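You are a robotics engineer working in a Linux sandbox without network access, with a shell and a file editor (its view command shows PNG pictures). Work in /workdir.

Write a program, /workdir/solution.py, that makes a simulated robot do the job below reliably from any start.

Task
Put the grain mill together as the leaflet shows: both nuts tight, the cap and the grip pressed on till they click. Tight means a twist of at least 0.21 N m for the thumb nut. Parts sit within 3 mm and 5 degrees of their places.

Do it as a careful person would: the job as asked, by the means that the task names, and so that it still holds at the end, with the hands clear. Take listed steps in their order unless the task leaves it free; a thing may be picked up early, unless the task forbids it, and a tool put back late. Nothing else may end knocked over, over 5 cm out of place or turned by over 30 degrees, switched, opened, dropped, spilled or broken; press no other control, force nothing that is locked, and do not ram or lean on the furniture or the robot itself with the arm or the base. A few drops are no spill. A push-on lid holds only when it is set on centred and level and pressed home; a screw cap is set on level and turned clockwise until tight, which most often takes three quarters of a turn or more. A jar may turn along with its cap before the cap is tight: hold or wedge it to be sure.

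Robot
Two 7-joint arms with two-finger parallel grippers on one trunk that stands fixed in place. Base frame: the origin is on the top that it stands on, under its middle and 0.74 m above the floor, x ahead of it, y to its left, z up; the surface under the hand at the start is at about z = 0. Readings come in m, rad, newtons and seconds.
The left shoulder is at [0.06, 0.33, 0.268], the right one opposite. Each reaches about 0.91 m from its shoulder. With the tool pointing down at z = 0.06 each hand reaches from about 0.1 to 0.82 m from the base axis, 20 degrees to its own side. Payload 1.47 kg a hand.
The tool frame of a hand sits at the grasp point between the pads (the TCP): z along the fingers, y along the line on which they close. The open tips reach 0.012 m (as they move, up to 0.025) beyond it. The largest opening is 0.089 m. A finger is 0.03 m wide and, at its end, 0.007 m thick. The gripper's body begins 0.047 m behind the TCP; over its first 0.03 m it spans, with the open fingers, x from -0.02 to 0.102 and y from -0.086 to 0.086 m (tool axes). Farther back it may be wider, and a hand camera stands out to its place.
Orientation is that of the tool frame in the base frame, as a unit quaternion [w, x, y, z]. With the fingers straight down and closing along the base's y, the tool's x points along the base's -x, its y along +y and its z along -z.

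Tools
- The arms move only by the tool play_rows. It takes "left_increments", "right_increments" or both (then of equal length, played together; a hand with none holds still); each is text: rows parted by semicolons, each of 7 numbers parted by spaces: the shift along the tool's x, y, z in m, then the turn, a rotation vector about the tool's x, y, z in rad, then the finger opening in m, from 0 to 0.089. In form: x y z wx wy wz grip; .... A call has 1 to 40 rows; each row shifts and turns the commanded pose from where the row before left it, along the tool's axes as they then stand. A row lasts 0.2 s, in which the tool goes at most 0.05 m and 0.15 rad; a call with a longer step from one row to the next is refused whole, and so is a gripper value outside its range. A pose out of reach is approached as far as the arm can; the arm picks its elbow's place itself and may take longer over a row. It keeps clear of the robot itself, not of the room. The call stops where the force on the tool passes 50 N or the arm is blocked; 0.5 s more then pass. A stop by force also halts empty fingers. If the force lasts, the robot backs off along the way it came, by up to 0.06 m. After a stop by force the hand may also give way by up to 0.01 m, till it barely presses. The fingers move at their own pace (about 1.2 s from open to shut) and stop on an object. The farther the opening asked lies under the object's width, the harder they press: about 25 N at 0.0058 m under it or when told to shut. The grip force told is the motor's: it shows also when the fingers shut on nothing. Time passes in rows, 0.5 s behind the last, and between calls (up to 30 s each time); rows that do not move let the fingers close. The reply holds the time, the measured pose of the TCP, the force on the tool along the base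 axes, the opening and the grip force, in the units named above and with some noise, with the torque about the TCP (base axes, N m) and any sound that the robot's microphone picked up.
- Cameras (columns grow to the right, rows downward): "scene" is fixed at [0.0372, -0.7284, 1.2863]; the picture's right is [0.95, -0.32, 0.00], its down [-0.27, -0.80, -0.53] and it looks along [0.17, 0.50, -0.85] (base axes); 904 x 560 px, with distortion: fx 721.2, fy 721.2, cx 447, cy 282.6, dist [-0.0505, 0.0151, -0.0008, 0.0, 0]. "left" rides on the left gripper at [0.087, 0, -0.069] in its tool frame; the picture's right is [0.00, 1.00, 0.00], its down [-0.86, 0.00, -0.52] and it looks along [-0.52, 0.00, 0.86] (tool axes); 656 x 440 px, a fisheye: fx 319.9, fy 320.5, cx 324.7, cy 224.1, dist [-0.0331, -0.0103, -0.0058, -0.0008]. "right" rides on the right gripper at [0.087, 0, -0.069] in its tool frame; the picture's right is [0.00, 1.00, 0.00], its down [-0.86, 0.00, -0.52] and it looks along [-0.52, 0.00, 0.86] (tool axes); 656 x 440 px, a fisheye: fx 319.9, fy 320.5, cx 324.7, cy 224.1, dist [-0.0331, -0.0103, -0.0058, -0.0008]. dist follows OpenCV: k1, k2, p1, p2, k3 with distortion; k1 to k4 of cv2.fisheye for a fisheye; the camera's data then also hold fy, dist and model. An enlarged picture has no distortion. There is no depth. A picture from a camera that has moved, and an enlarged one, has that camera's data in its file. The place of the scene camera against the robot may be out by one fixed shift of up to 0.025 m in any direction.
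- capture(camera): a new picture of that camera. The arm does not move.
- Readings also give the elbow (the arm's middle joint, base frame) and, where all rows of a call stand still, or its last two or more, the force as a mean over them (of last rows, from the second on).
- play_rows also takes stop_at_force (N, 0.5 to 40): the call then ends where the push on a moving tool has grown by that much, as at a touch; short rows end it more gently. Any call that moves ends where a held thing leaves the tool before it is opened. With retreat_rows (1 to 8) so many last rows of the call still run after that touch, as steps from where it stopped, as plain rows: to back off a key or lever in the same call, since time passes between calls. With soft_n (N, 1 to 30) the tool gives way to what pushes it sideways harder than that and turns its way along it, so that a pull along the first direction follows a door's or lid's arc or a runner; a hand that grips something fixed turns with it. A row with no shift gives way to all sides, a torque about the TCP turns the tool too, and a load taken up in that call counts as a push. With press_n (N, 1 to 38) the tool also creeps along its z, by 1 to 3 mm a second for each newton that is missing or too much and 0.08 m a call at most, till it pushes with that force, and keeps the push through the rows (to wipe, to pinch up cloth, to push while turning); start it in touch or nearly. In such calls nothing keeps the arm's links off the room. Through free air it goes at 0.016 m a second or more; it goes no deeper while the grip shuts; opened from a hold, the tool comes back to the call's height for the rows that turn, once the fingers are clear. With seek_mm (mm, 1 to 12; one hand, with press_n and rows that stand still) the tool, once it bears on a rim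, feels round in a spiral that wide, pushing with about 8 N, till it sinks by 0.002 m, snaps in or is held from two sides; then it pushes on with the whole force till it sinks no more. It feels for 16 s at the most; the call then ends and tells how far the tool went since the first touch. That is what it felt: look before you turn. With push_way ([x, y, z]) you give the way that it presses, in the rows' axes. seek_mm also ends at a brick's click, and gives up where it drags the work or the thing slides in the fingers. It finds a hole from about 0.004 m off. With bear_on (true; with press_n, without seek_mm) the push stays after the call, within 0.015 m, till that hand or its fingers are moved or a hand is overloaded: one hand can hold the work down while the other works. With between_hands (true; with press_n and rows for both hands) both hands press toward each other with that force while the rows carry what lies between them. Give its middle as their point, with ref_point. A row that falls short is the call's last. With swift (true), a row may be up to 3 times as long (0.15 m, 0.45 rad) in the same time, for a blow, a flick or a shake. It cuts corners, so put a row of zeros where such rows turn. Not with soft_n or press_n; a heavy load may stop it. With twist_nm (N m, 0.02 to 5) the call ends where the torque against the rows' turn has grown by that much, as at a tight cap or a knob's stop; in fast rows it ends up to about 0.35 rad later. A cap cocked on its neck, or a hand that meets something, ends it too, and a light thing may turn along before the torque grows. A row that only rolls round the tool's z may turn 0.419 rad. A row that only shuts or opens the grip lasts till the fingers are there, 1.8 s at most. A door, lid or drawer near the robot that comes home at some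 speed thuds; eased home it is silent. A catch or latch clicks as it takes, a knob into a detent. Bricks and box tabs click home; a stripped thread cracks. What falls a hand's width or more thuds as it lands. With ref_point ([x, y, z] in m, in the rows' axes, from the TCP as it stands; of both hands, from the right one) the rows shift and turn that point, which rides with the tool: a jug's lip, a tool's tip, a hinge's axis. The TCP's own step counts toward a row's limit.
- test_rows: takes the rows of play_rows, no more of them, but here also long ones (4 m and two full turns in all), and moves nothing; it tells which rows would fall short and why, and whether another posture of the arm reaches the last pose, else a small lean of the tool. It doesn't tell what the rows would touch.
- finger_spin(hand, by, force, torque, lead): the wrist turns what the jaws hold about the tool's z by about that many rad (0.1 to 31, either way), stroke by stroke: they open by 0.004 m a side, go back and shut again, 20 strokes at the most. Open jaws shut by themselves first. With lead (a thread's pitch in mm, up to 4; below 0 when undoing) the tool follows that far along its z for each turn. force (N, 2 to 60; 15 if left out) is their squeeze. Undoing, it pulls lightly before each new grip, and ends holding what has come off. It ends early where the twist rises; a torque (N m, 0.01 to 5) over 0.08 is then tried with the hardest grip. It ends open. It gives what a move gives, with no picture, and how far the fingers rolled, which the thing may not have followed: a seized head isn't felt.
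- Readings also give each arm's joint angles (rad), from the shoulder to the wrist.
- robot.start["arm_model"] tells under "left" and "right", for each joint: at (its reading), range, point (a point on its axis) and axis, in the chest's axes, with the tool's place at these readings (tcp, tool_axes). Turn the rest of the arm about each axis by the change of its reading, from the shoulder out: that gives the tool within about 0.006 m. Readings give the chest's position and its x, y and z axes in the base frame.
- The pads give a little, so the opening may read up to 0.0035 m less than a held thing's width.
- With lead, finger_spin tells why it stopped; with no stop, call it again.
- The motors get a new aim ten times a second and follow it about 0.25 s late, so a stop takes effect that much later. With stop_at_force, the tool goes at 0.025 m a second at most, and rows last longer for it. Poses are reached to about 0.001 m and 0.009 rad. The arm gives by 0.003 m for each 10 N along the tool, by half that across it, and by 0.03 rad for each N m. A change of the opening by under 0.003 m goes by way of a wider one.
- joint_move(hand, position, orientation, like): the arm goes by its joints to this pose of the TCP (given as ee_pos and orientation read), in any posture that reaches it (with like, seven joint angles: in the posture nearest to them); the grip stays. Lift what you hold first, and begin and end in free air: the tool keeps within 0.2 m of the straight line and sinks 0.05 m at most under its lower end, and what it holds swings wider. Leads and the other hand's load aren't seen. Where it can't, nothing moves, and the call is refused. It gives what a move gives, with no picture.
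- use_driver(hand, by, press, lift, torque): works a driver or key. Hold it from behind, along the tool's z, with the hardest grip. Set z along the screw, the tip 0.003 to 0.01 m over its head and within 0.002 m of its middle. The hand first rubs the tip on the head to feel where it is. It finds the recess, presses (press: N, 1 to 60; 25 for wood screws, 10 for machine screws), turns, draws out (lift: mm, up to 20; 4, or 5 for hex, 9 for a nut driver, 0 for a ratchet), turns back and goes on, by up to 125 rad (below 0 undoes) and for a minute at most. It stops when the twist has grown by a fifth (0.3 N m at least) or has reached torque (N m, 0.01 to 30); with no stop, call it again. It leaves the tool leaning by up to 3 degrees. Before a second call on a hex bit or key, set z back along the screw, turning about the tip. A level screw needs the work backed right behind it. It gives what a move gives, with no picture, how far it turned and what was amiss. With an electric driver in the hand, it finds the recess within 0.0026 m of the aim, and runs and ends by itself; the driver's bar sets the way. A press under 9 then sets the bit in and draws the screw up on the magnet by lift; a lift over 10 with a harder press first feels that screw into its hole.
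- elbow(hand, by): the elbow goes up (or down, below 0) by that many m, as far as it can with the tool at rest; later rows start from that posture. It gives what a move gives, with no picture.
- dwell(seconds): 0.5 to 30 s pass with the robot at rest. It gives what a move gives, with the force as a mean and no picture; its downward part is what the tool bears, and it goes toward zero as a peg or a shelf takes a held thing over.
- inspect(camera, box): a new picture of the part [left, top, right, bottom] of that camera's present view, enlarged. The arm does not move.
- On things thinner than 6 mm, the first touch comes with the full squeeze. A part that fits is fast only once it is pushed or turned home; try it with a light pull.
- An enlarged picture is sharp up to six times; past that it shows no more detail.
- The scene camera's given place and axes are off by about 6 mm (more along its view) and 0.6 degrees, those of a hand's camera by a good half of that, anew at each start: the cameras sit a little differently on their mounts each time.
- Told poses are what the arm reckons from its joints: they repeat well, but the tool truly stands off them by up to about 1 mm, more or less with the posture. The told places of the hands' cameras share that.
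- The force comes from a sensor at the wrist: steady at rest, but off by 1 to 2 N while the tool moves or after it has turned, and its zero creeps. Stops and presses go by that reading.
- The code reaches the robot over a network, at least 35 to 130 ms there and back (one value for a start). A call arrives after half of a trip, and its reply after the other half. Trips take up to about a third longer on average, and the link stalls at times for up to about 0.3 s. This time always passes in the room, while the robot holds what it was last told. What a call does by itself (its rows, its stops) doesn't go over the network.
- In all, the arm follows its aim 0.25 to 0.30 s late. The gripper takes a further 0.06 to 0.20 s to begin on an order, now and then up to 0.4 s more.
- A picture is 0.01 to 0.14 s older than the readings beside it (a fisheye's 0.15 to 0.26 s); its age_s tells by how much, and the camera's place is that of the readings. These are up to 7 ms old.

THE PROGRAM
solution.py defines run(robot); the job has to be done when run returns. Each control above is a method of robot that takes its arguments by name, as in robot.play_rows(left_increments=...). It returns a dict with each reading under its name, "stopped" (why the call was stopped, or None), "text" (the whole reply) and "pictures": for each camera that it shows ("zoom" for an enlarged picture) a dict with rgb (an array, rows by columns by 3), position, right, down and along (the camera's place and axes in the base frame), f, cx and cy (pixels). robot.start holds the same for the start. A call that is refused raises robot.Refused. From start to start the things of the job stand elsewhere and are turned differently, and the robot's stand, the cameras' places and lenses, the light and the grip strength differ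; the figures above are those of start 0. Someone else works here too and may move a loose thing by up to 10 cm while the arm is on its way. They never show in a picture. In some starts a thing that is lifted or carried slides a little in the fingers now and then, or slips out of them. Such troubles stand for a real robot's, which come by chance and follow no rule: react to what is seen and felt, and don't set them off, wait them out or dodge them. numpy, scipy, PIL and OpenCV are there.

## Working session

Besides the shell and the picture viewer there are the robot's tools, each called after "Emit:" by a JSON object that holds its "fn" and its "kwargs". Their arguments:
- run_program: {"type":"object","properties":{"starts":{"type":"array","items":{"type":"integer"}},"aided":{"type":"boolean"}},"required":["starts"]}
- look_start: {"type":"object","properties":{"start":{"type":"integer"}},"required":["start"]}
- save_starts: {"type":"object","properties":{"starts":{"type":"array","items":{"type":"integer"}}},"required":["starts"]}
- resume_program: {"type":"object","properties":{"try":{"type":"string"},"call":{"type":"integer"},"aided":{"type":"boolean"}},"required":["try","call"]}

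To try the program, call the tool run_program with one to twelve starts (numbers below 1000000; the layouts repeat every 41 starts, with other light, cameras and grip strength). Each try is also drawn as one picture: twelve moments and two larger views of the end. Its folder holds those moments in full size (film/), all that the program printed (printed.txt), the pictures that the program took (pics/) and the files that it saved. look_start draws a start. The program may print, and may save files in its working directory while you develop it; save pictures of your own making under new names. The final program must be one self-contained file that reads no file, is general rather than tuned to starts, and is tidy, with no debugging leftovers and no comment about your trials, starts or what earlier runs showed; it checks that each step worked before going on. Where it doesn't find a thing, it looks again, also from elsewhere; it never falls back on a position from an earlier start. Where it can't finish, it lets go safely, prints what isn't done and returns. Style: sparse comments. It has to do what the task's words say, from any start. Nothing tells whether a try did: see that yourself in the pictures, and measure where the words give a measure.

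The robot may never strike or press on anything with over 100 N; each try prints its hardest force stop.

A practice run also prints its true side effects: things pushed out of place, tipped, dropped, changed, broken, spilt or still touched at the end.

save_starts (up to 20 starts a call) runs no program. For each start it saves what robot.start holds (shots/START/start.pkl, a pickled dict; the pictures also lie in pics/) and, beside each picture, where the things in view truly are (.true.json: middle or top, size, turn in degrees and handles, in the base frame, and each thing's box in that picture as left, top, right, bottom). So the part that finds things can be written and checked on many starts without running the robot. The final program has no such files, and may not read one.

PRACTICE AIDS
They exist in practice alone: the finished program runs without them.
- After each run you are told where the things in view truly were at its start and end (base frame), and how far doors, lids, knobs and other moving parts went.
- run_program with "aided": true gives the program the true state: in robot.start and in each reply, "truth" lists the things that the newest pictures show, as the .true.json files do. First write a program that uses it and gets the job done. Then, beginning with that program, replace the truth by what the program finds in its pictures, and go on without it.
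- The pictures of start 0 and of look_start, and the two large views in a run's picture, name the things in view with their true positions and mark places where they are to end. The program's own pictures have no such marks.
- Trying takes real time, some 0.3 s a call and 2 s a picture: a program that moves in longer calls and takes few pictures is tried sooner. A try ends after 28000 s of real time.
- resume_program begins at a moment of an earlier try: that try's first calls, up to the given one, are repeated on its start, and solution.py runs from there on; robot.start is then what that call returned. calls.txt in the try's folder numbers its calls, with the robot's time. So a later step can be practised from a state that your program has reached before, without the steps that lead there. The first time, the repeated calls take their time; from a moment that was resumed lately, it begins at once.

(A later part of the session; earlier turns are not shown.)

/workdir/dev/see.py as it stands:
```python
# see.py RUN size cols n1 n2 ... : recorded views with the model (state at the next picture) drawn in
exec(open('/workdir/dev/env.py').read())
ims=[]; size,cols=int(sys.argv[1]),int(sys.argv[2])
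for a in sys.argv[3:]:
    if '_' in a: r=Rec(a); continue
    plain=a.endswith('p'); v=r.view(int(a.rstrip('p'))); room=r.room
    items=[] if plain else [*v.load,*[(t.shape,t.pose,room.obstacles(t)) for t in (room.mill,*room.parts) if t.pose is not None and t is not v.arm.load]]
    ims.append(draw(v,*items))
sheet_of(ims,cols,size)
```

View /workdir/tmp/a.png

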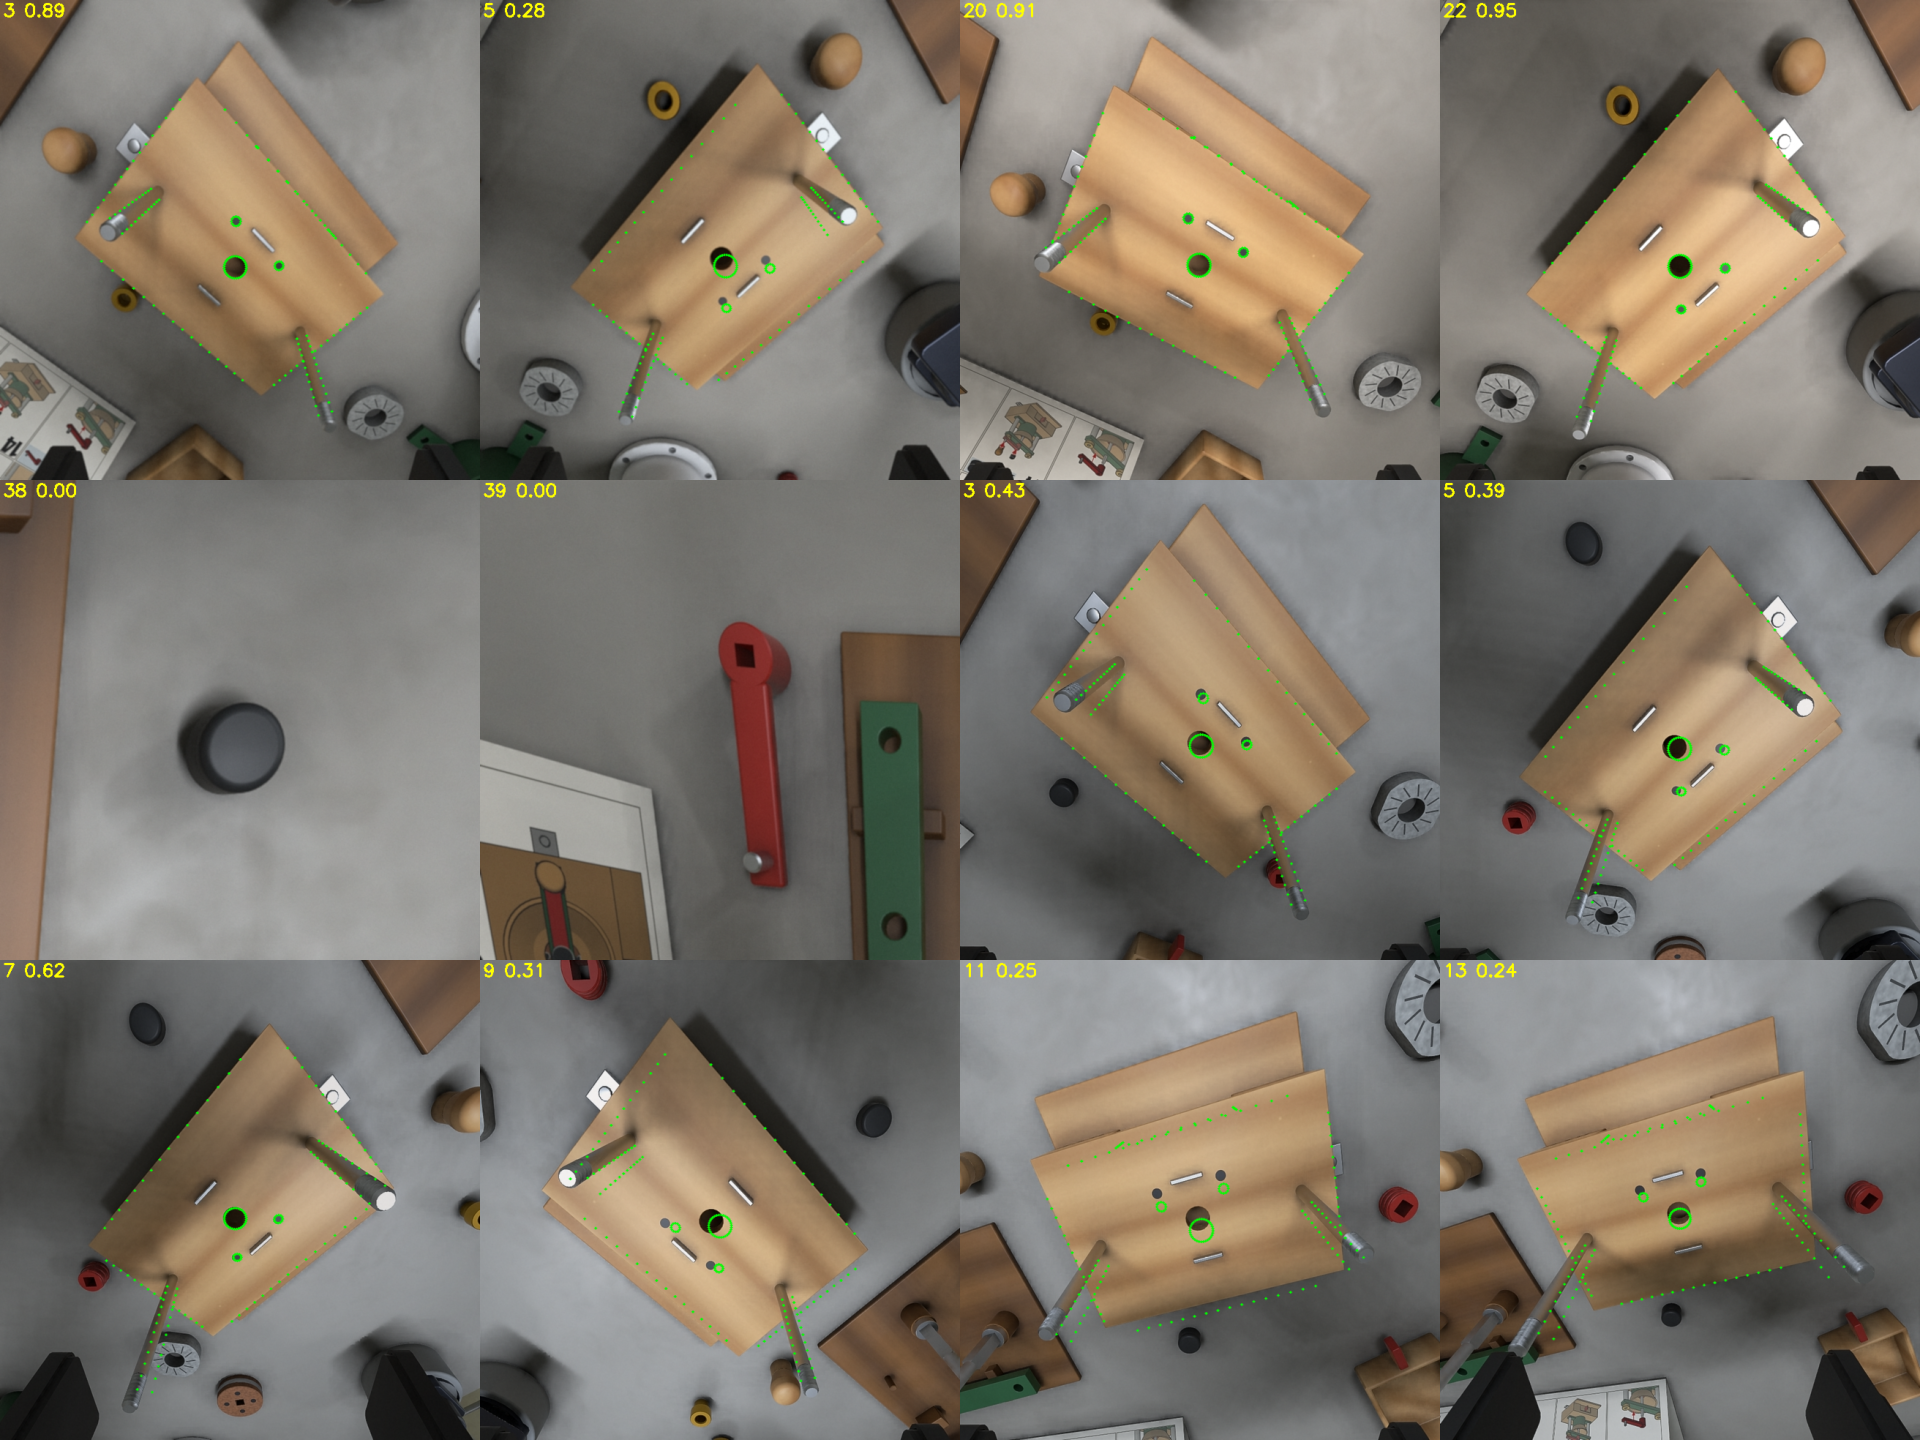

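```bash
cd /workdir && grep -E "^\[262.*play" runs/008_start0/log.txt | cut -c1-200; sed -i 's/^ims=\[\]; size/os.system("rm -f \/workdir\/tmp\/a.png"); ims=[]; size/' dev/see.py; python dev/see.py 480 4 008_start16 91 94 008_start0 111 188 189 258 260 253
```

```text
[262 445s]   play left 1 {} True at [495.6 472.4  46. ] err [ 0.14 -0.53  0.16] [-0.35 -0.12 -0.17] F [0.3 0.  0.1] w 8.4Traceback (most recent call last):
  File "/workdir/dev/see.py", line 6, in <module>
    plain=a.endswith('p'); v=r.view(int(a.rstrip('p'))); room=r.room
                             ~~~~~~^^^^^^^^^^^^^^^^^^^^
  File "<string>", line 18, in view
KeyError: 188
```

View /workdir/tmp/a.png

```text
The path /workdir/tmp/a.png does not exist. Please provide a valid path.
```

```bash
cd /workdir && sed -i "s/v=r.view(int(a.rstrip('p')))/v=r.view(min(r.v,key=lambda n:abs(n+0.1-int(a.rstrip('p')))))/" dev/see.py; python dev/see.py 480 4 008_start16 91 94 008_start0 111 186 189 258 260 254
```

```text
(no output)
```

View /workdir/tmp/a.png

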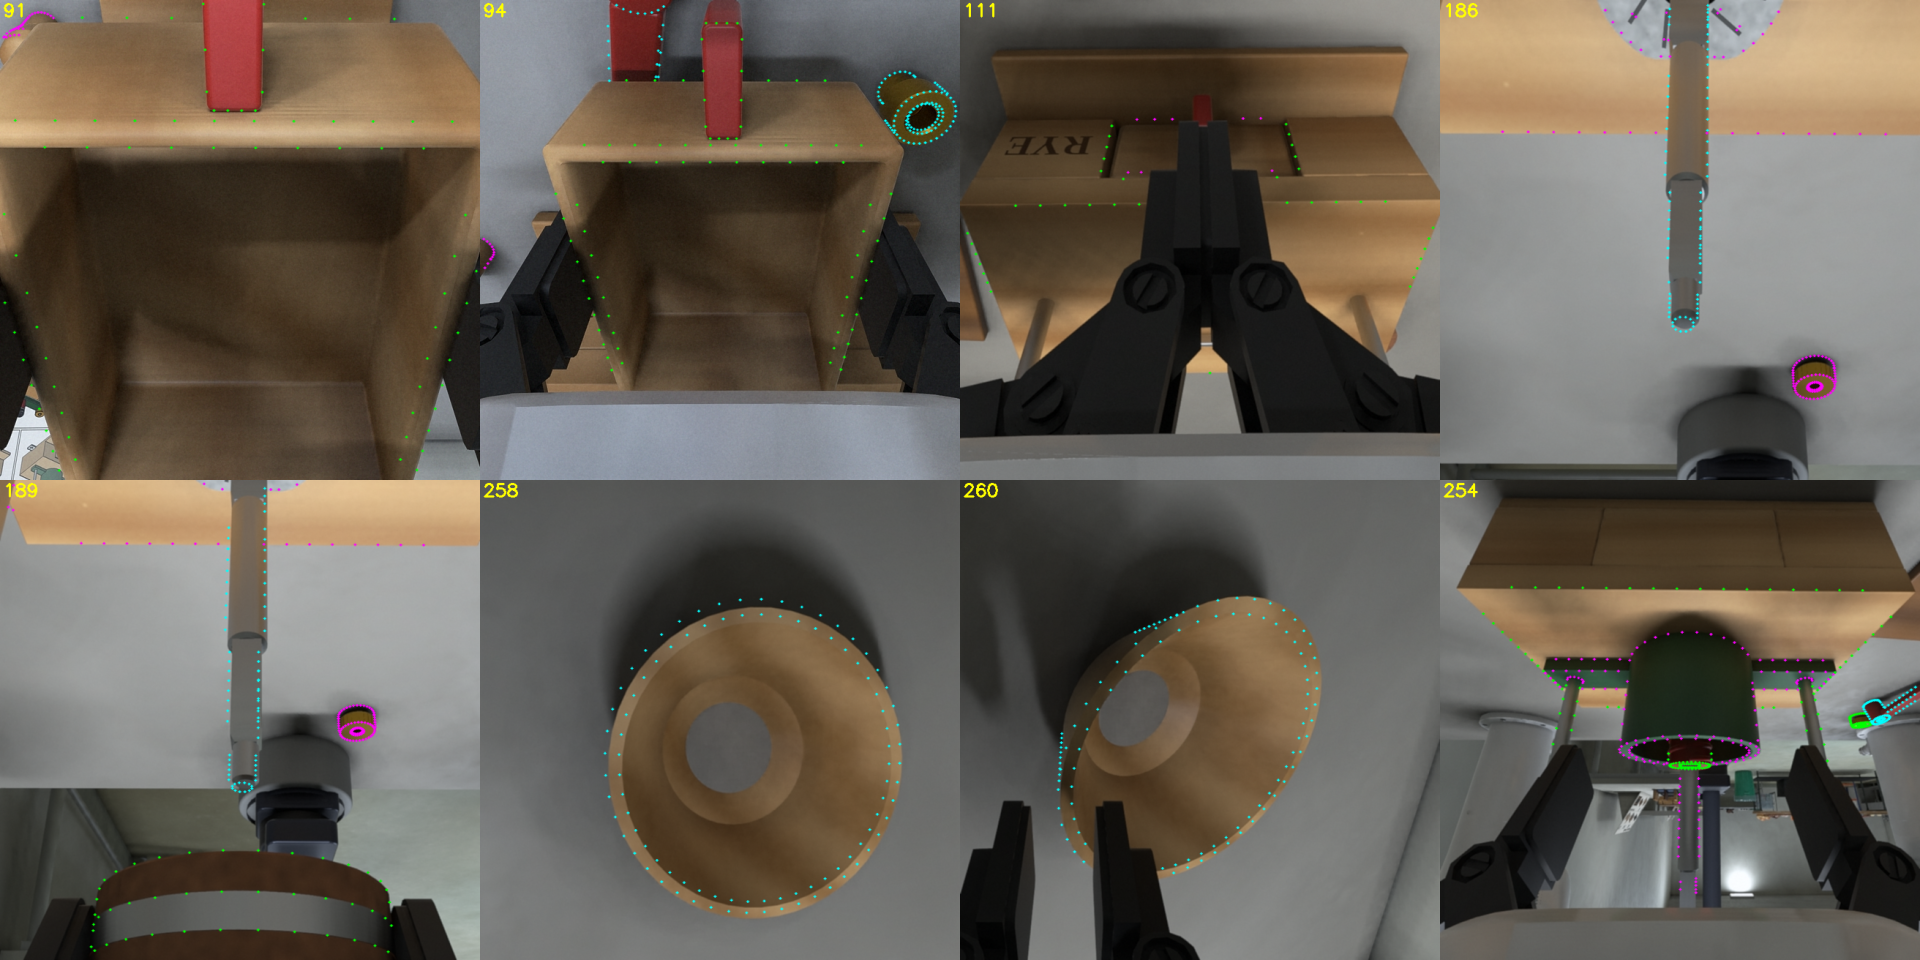

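```bash
cd /workdir && wc -l src/*.py dev/*.py && cat src/a_math.py src/b_shape.py src/c_parts.py
```

```text
   61 src/a_math.py
   95 src/b_shape.py
  261 src/c_parts.py
  197 src/d_vision.py
   59 src/e_kin.py
  109 src/f_arm.py
  173 src/g_room.py
  216 src/h_eyes.py
  238 src/i_job.py
   39 dev/env.py
  113 dev/hooks.py
   60 dev/lib0.py
   45 dev/lib1.py
   25 dev/main_job.py
   22 dev/main_survey.py
   86 dev/measure.py
   13 dev/mont.py
    7 dev/resume.py
    9 dev/see.py
   14 dev/show.py
 1842 total
"""Puts the grain mill together. Lengths are in mm, angles in degrees, poses are 4 x 4 matrices."""
import contextlib
import functools
import itertools
import time
from dataclasses import dataclass

import cv2
import numpy as np
from scipy.optimize import least_squares
from scipy.spatial import ConvexHull
from scipy.spatial.transform import Rotation

norm = np.linalg.norm
inv = np.linalg.inv


class Trouble(Exception):
    """A step did not work."""


def shift(x=0.0, y=0.0, z=0.0):
    T = np.eye(4)
    T[:3, 3] = x, y, z
    return T


def turn(x=0.0, y=0.0, z=0.0):
    T = np.eye(4)
    T[:3, :3] = cv2.Rodrigues(np.radians([x, y, z]))[0]
    return T


def twist(v):
    return shift(*v[:3]) @ turn(*v[3:])


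def rotvec(T):
    return Rotation.from_matrix(T[:3, :3]).as_rotvec(degrees=True)


def apply(T, points):
    return np.asarray(points, float) @ T[:3, :3].T + T[:3, 3]


def heading(T):
    return np.degrees(np.arctan2(T[1, 0], T[0, 0]))


def lean(T):
    return np.degrees(np.arccos(np.clip(T[2, 2], -1, 1)))


def wrap(angle, period=360.0):
    return (angle + period / 2) % period - period / 2


def unit(v):
    return v / np.maximum(norm(v, axis=-1, keepdims=True), 1e-12)


# ---------------------------------------------------------------- shapes

def ring(r, z, x=0.0, y=0.0, n=16):
    a = (np.arange(n) + 0.5) * 2 * np.pi / n
    return np.c_[x + r * np.cos(a), y + r * np.sin(a), np.full(n, z)]


def corners(xs, ys, zs):
    return np.array(list(itertools.product(xs, ys, zs)), float)


class Shape:
    """The edges by which a thing is seen, and the convex solids that it fills."""

    def __init__(self):
        self.points, self.tangents = np.zeros((0, 3)), np.zeros((0, 3))
        self.flanks = np.zeros((0, 5))
        self.solids, self.facets, self.hull = [], [], np.zeros((0, 3))

    def edge(self, points, tangents):
        self.points = np.vstack([self.points, points])
        self.tangents = np.vstack([self.tangents, unit(np.broadcast_to(tangents, points.shape))])
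        return self

    def line(self, a, b, n=8):
        a, b = np.array(a, float), np.array(b, float)
        return self.edge(a + np.linspace(0.12, 0.88, n)[:, None] * (b - a), b - a)

    def circle(self, r, z, x=0.0, y=0.0, n=32):
        return self.edge(ring(r, z, x, y, n), np.cross([0, 0, 1], ring(1, 0, n=n)))

    def frame(self, xs, ys, z, n=8):
        for x, y in zip(xs, ys):
            self.line((x, ys[0], z), (x, ys[1], z), n).line((xs[0], y, z), (xs[1], y, z), n)
        return self

    def solid(self, points):
        convex = ConvexHull(points)
        self.solids.append(np.unique(convex.equations.round(5), axis=0))
        self.facets.extend(points[convex.simplices])
        self.hull = np.vstack([self.hull, points])
        self.low, self.high = self.hull.min(0), self.hull.max(0)
        self.middle = (self.low + self.high) / 2
        self.radius = norm(self.hull - self.middle, axis=1).max()
        return self

    def box(self, xs, ys, zs, n=0):
        for x, y in itertools.product(xs, ys):
            self.line((x, y, zs[0]), (x, y, zs[1]), n)
        return self.solid(corners(xs, ys, zs))

    def drum(self, r, z0, z1, x=0.0, y=0.0, n=6, top=None):
        top = r if top is None else top
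        rows = [(x, y, z0 + k * (z1 - z0), r + k * (top - r), (top - r) / (z1 - z0))
                for k in np.linspace(0.1, 0.9, n)]
        self.flanks = np.vstack([self.flanks, *rows])
        return self.solid(np.vstack([ring(r, z0, x, y), ring(top, z1, x, y)]))

    def outline(self, eye):
        """Edge points and tangents, with the round flanks' outlines as seen from eye."""
        x, y, z, r, slope = self.flanks.T
        far = np.hypot(eye[0] - x, eye[1] - y)
        cosine = (r + slope * (eye[2] - z)) / np.maximum(far, 1e-6)
        seen = abs(cosine) < 0.9
        points, tangents = [self.points], [self.tangents]
        for side in (1, -1):
            a = np.arctan2(eye[1] - y, eye[0] - x) + side * np.arccos(cosine.clip(-1, 1))
            points.append(np.c_[x + r * np.cos(a), y + r * np.sin(a), z])
            tangents.append(unit(np.c_[slope * np.cos(a), slope * np.sin(a), np.ones(len(a))]))
        return np.vstack(points), np.vstack(tangents), np.r_[np.ones(len(self.points), bool), seen, seen]

    def hides(self, eye, points, slack=0.25):
        hidden, rays = np.zeros(len(points), bool), eye - points - 15 * unit(eye - points)
        for planes in self.solids:
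            start = points @ planes[:, :3].T + planes[:, 3] + slack
            rate = rays @ planes[:, :3].T
            at = -start / np.where(abs(rate) < 1e-9, 1e-9, rate)
            hidden |= np.where(rate < 0, at, 0).max(1) < np.where(rate >= 0, at, 1).min(1)
        return hidden

    def distance(self, points):
        return np.min([(points @ p[:, :3].T + p[:, 3]).max(1) for p in self.solids], axis=0)

    def cloud(self):
        """Points all over the surface."""
        points = []
        for facet in self.facets:
            n = int(norm(facet - np.roll(facet, 1, 0), axis=1).max() / 4) + 1
            i, j = np.triu_indices(n + 1)
            points.append(np.c_[i, j - i, n - j] / n @ facet)
        points = np.vstack(points)
        return np.vstack([self.hull, points[np.unique((points / 6).round(), axis=0, return_index=True)[1]]])


# ---------------------------------------------------------------- the gripper

DOWN = np.diag([-1.0, 1.0, -1.0, 1.0])
MOUNT = shift(87, 0, -69) @ turn(y=-31.13) @ turn(z=90)
OPEN = 89.0


def hand_at(point, yaw=0.0, tilt=0.0):
    """Fingers down, the camera toward -x at yaw 0; tilt leans the hand to the camera's side."""
    return shift(*point) @ turn(z=yaw) @ DOWN @ turn(y=-tilt)


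def tip_reach(opening):
    return np.sqrt(55 ** 2 - (opening / 2 - 9.5) ** 2) - 30.4


@functools.lru_cache(None)
def gripper(opening):
    """The gripper's solids in the tool frame."""
    pad, tip = opening / 2, tip_reach(opening)
    knuckle = np.interp(opening, [0, 30, 89], [56, 67, 87])
    back = np.interp(opening, [0, 30, 89], [-36, -43, -67])
    cube = shift(92, 0, -83.5) @ turn(y=-31)
    blocks = [np.vstack([corners((-20, 30), (-50, 50), (-47,)), corners((-38, 38), (-44, 44), (-150,))]),
              corners((-58, -25), (-18, 18), (-122, -82)),
              apply(cube, corners((-13, 13), (-13, 13), (-13, 13))),
              apply(cube, corners((-70, -13), (-6, 6), (-9, 3)))]
    for mirror in np.array([(1, 1, 1), (1, -1, 1)]):
        blocks += [corners((-15.5, 15.5), (pad, pad + 7), (tip - 38, tip)) * mirror,
                   corners((-9, 9), (pad + 7, pad + 14), (tip - 40, tip - 10)) * mirror,
                   np.vstack([corners((-14, 14), (pad + 2, pad + 20), (tip - 39,)),
                              corners((-11, 11), (knuckle - 52, knuckle), (back + 4,))]) * mirror,
                   corners((-8, 8), (45, knuckle), (back - 20, back + 4)) * mirror]
    shape = Shape()
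    for block in blocks:
        shape.solid(block)
    return shape


def clasp(width, tip, yaw=0.0, tilt=0.0, x=0.0, y=0.0, inset=9.0):
    """Tool pose for gripping round the upright line at x, y, the fingers' lowest corner at height tip."""
    hand = hand_at((x, y, tip), yaw, tilt) @ shift(-15 * np.sign(tilt), 0, -tip_reach(width))
    return shift(*apply(turn(z=yaw), (-inset * np.sign(tilt), 0, 0))) @ hand


@dataclass(eq=False)
class Grasp:
    pose: np.ndarray
    width: float
    cost: float = 0.0

    @property
    def opening(self):
        return min(OPEN, round(self.width + 12))


# ---------------------------------------------------------------- the parts
# The mill's frame lies on the table under the spindle: x along the rods, y away from the drawer.

@dataclass(eq=False)
class Part:
    name: str
    shape: Shape
    face: float               # height of the face by which it is searched for
    colour: str
    probes: np.ndarray        # points that show that colour
    period: float = 0.0       # turn after which it looks the same; 0 if round
    grasps: list = ()         # with which it can be fitted
    holds: list = ()          # further ones, good for moving it to a better spot
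    seat: np.ndarray = None   # its place in the mill's frame
    gates: tuple = (0,)       # heights over the seat at which it meets a step of its mate, highest first
    rise: float = 30.0        # straight lift that frees it from where it lies
    slant: float = 0.0        # by which it tips over its y axis where it lies
    pose: np.ndarray = None
    fitted: bool = False

    @property
    def turns(self):
        return [turn(z=a) for a in np.arange(0, 360, self.period or 15)]

    def lying(self, x, y, yaw=0.0):
        tipped = turn(y=self.slant)
        return shift(x, y, -apply(tipped, self.shape.hull)[:, 2].min()) @ turn(z=yaw) @ tipped

    def yaws(self, arc):
        """Headings so close together that the part's rim moves by arc from one to the next."""
        reach = norm(self.shape.hull[:, :2], axis=1).max()
        return np.linspace(0, self.period, int(np.radians(self.period) * reach / arc) + 1, endpoint=False)


def both(value):
    return -value, value


def sheet(xs, ys, z, n=6):
    return corners(np.linspace(*xs, n), np.linspace(*ys, n), (z,))


def leaning(width, tip, yaws=(0,), inset=6.0, tilts=(0, -22, 22, -40, 36)):
    return [Grasp(clasp(width, tip, yaw, tilt, inset=inset), width, abs(tilt) / 10)
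            for yaw in yaws for tilt in tilts]


RODS = both(72)
DECK = 62


def make_mill():
    s = Shape().frame(both(94.8), both(65), DECK - 0.3, 16).box(both(95), both(65), (0, DECK - 0.3))
    s.circle(8.15, DECK).box(both(95), (-100, -65), (0, 8)).line((-42, -65, 48), (42, -65, 48))
    for side in both(1):
        s.drum(3.9, DECK, 187, 72 * side, n=12).circle(3.1, 188, 72 * side, n=16)
        s.circle(3.15, DECK, 22 * side, -23.4, 12)
        s.box(both(11), sorted((26.5 * side, 30 * side)), (DECK, DECK + 5))
        s.line((42 * side, -65, 8), (42 * side, -65, 48), 5)
    return Part('mill', s, DECK, 'wood', sheet(both(88), both(58), DECK, 8), 360)


def make_rack():
    s = Shape().frame(both(119.2), both(84.5), 8, 16).box(both(119.2), both(84.5), (0, 8))
    s.frame((27.4, 42.5), (-70.8, -48), 26, 3).box((27, 43), (-71, -48), (8, 26))
    s.drum(3, 8, 24, -40.5, -59.3, n=0).drum(11, 8, 34, -85, n=0)
    for x in both(45):
        s.box((x - 5, x + 5), (41, 79), (8, 20))
    return Part('rack', s, 8, 'wood', sheet(both(110), (-76, 30), 8, 8), 360)


def make_drawer():
    s = Shape().frame(both(40), both(57.7), 36.3, 12).frame(both(35.7), both(53.1), 36.3, 10)
    s.frame(both(40), both(57.6), 0).box(both(40), both(57.6), (0, 36.3))
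    s.frame(both(3.9), (-83.6, -57.7), 33.6, 4).box(both(3.9), (-83.6, -57), (13, 33.6))
    grasps = [Grasp(clasp(80, 12, yaw, y=-12), 80) for yaw in both(90)]
    grasps += [Grasp(clasp(4.5, 12, yaw, x=x, y=-12), 4.5, 2) for yaw in both(90) for x in both(37.8)]
    return Part('meal drawer', s, 36.3, 'wood', sheet(both(34), both(52), 34), 360, grasps, (),
                shift(0, -7.4, 8), rise=45)


def make_bush():
    s = Shape().circle(10.55, 24).circle(6.27, 24, n=24).circle(5.3, 23, n=24).circle(7.9, 0, n=24)
    s.drum(10.95, 12, 23).drum(7.92, 0, 12)
    return Part('bearing bush', s, 24, 'brass', np.vstack([ring(9, 22), ring(9, 14)]), 0,
                [Grasp(clasp(22, 13.5), 22)], leaning(22, 9), shift(z=50), (12,))


def make_bed():
    rim = ring(28.95, 18, n=48)
    curved = rim[abs(rim[:, 1]) < 25]
    s = Shape().circle(11.6, 18)
    for z in (0, 18):
        s.edge(curved - (0, 0, z), np.cross([0, 0, 1], curved))
        for y in both(26):
            s.line((-13, y, z), (13, y, z))
    for a, y in itertools.product(range(0, 360, 30), both(0.67)):
        s.line(*apply(turn(z=a) @ shift(18.66, 2.08, 18) @ turn(z=22), [(-5, y, 0), (5, y, 0)]), 2)
    rim[:, 1] = rim[:, 1].clip(-26, 26)
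    s.solid(np.vstack([rim, rim - (0, 0, 18)]))
    yaws = range(45, 136, 15)
    grasps = [Grasp(clasp(58, 3, yaw), 58) for yaw in yaws]
    return Part('bed stone', s, 18, 'grey', ring(20, 18), 180, grasps,
                leaning(58, 2, yaws) + leaning(52, 2), shift(z=DECK), (12, 5))


def make_spindle():
    s = Shape().circle(2.25, 159, n=12).drum(3, 150, 158).box(both(3.5), both(3.5), (121, 147), 8)
    s.drum(5, 74, 119, n=10).box(both(5), both(5), (31, 70), 10)
    s.circle(9.35, 30.4).drum(9.5, 24, 30.4, n=2).drum(5, 1, 24)
    grasps = leaning(7, 122.5, inset=10, tilts=(0, -20, 20))
    return Part('spindle', s, 140, '', ring(2, 140), 90, grasps, (), shift(z=50), (24,), 45)


def make_runner():
    s = Shape().frame(both(5.28), both(5.28), 20, 6).circle(28.3, 20).circle(28.7, 0).drum(28.95, 0, 19)
    s.circle(29, 7).circle(29, 13)
    for x, y in ((17, 0), (0, 17), (-17, 0), (0, -17)):
        s.circle(3.45, 20, x, y, 8)
    yaws = range(0, 90, 10)
    grasps = [Grasp(clasp(58, 1.5, yaw, 35), 58) for yaw in yaws]
    return Part('runner stone', s, 20, 'wood', np.vstack([ring(24, 20), ring(11, 20)]), 90, grasps,
                leaning(58, 2, yaws), shift(z=80.5), (128, 118, 90, 43))


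def make_worm():
    s = Shape().frame(both(5.25), both(5.25), 22).circle(10.95, 22).circle(11.4, 0).drum(11.9, 0, 21)
    yaws = range(0, 90, 10)
    grasps = [Grasp(clasp(23, 1.5, yaw, 33), 23) for yaw in yaws]
    return Part('feed worm', s, 22, 'red', np.vstack([ring(9, 21), ring(9, 10)]), 90, grasps,
                leaning(23, 2, yaws), shift(z=100.5), (108, 98, 70, 23))


def make_case():
    s = Shape().circle(32.85, 54).circle(37.9, 54).circle(38, 0).drum(37.9, 0, 54)
    for side in both(1):
        s.circle(4.65, 8, 72 * side, n=12).line((86 * side, -12, 8), (86 * side, 12, 8), 4)
        s.box(sorted((36 * side, 86 * side)), both(12), (0, 8))
        for y, z in itertools.product(both(12), (0, 8)):
            s.line((36 * side, y, z), (86 * side, y, z), 6)
    grasps = [Grasp(clasp(76, 18, 90, 35, inset=13), 76)]
    probes = np.vstack([ring(35.5, 53), sheet((42, 64), both(7), 7, 3), sheet((-64, -42), both(7), 7, 3)])
    return Part('stone case', s, 54, 'green', probes, 180, grasps,
                leaning(76, 25, range(0, 180, 15), 12), shift(z=DECK), (126,), 40)


def make_hopper():
    s = Shape().circle(51.65, 44.2, n=48).circle(56.3, 44.2, n=48).circle(32.5, 0)
    s.drum(38, 6, 44.2, top=56.2, n=10).drum(32.5, 0, 6, n=2)
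    wall = shift(54, 0, 44.2) @ turn(y=25.5)
    grasps = [Grasp(wall @ clasp(4, -24, yaw), 5) for yaw in both(90)]
    return Part('grain hopper', s, 44.2, 'wood', np.vstack([ring(52, 43), ring(40, 30)]), 0, grasps, (),
                shift(z=110), (99, 6), 50)


def make_pillar(x):
    s = Shape().circle(8.6, 90, n=24).circle(5.63, 90, n=16).circle(4.4, 88.7, n=16).circle(8.8, 0, n=24)
    s.drum(9, 0, 88.7, n=14)
    grasps = [Grasp(clasp(18, 68) @ shift(aside), 18) for aside in both(4)]
    grasps += leaning(18, 64, inset=8, tilts=both(20))
    return Part('pillar', s, 90, '', ring(7, 90), 0, grasps, (), shift(x, 0, 70), (118,), 45)


def make_bridge():
    s = Shape().frame(both(85.8), both(11.9), 12, 10).circle(5.63, 12, n=16).box(both(86), both(12), (0, 12))
    for x, y in zip(RODS, both(11.9)):
        s.circle(4.55, 12, x, n=16).line((-86, y, 12), (86, y, 12), 14)
    grasps = [Grasp(clasp(24, -2, yaw), 24) for yaw in (0, 180)]
    return Part('bridge bar', s, 12, 'green', sheet(both(80), both(8), 11), 180, grasps, (),
                shift(z=160), (49, 39, 28, 11))


def make_nut(x):
    s = Shape().circle(13.4, 15).circle(5.06, 15, n=20).circle(4.35, 14.1, n=20).circle(14, 0)
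    s.drum(14.1, 0, 14.1)
    return Part('thumb nut', s, 15, 'brass', np.vstack([ring(11, 14), ring(12, 5)]), 0,
                [Grasp(clasp(28, 2), 28)], leaning(28, 1.5, inset=4), shift(x, 0, 172), (16,))


def make_crank():
    s = Shape().frame(both(3.75), both(3.75), 26, 5).circle(10.75, 26).circle(10.6, 0).drum(11, 0, 25.4)
    s.drum(4, 26, 43, 75).circle(3.15, 43.7, 75, n=12).box((0, 85.4), both(7.8), (18.5, 25.5))
    s.line((85.4, -7, 25.5), (85.4, 7, 25.5), 5)
    for y, z in itertools.product(both(7.8), (18.5, 25.5)):
        s.line((8, y, z), (85, y, z), 12)
    grasps = [Grasp(clasp(22, 8, yaw), 22) for yaw in (0, 180)]
    grasps += [Grasp(clasp(15.6, 15, yaw, x=28), 15.6, 1.5) for yaw in (0, 180)]
    holds = [Grasp(clasp(15.6, 10, yaw, tilt, x=28, inset=4), 15.6, 2) for yaw in (0, 180) for tilt in both(25)]
    probes = np.vstack([sheet((12, 66), both(4), 25), ring(8, 25, n=8)])
    return Part('crank', s, 26, 'red', probes, 360, grasps, holds, shift(z=172), (37, 27), slant=14)


def make_cap():
    s = Shape().circle(10.8, 14.7, n=48).circle(10.9, 0).drum(10.95, 0, 14.7)
    return Part('spindle cap', s, 14.7, 'black', ring(8, 12), 0, [Grasp(clasp(22, 2), 22)],
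                leaning(22, 1.5, inset=4), shift(z=199), (10,))


def make_grip():
    s = Shape().circle(11, 0).drum(11, 0, 17).drum(11, 17, 34, top=14.4).drum(14.4, 34, 41, top=13.8, n=3)
    s.drum(13.8, 41, 46.5, top=11, n=2).drum(11, 46.5, 49, top=4.5, n=2).circle(14.4, 34).circle(13.7, 41.5)
    return Part('crank grip', s, 38, 'wood', np.vstack([ring(10, 38), ring(4, 38, n=4)]), 0,
                [Grasp(clasp(28.5, 18), 28.5)], leaning(28.5, 14, inset=9), shift(75, 0, 198), (18,))
```

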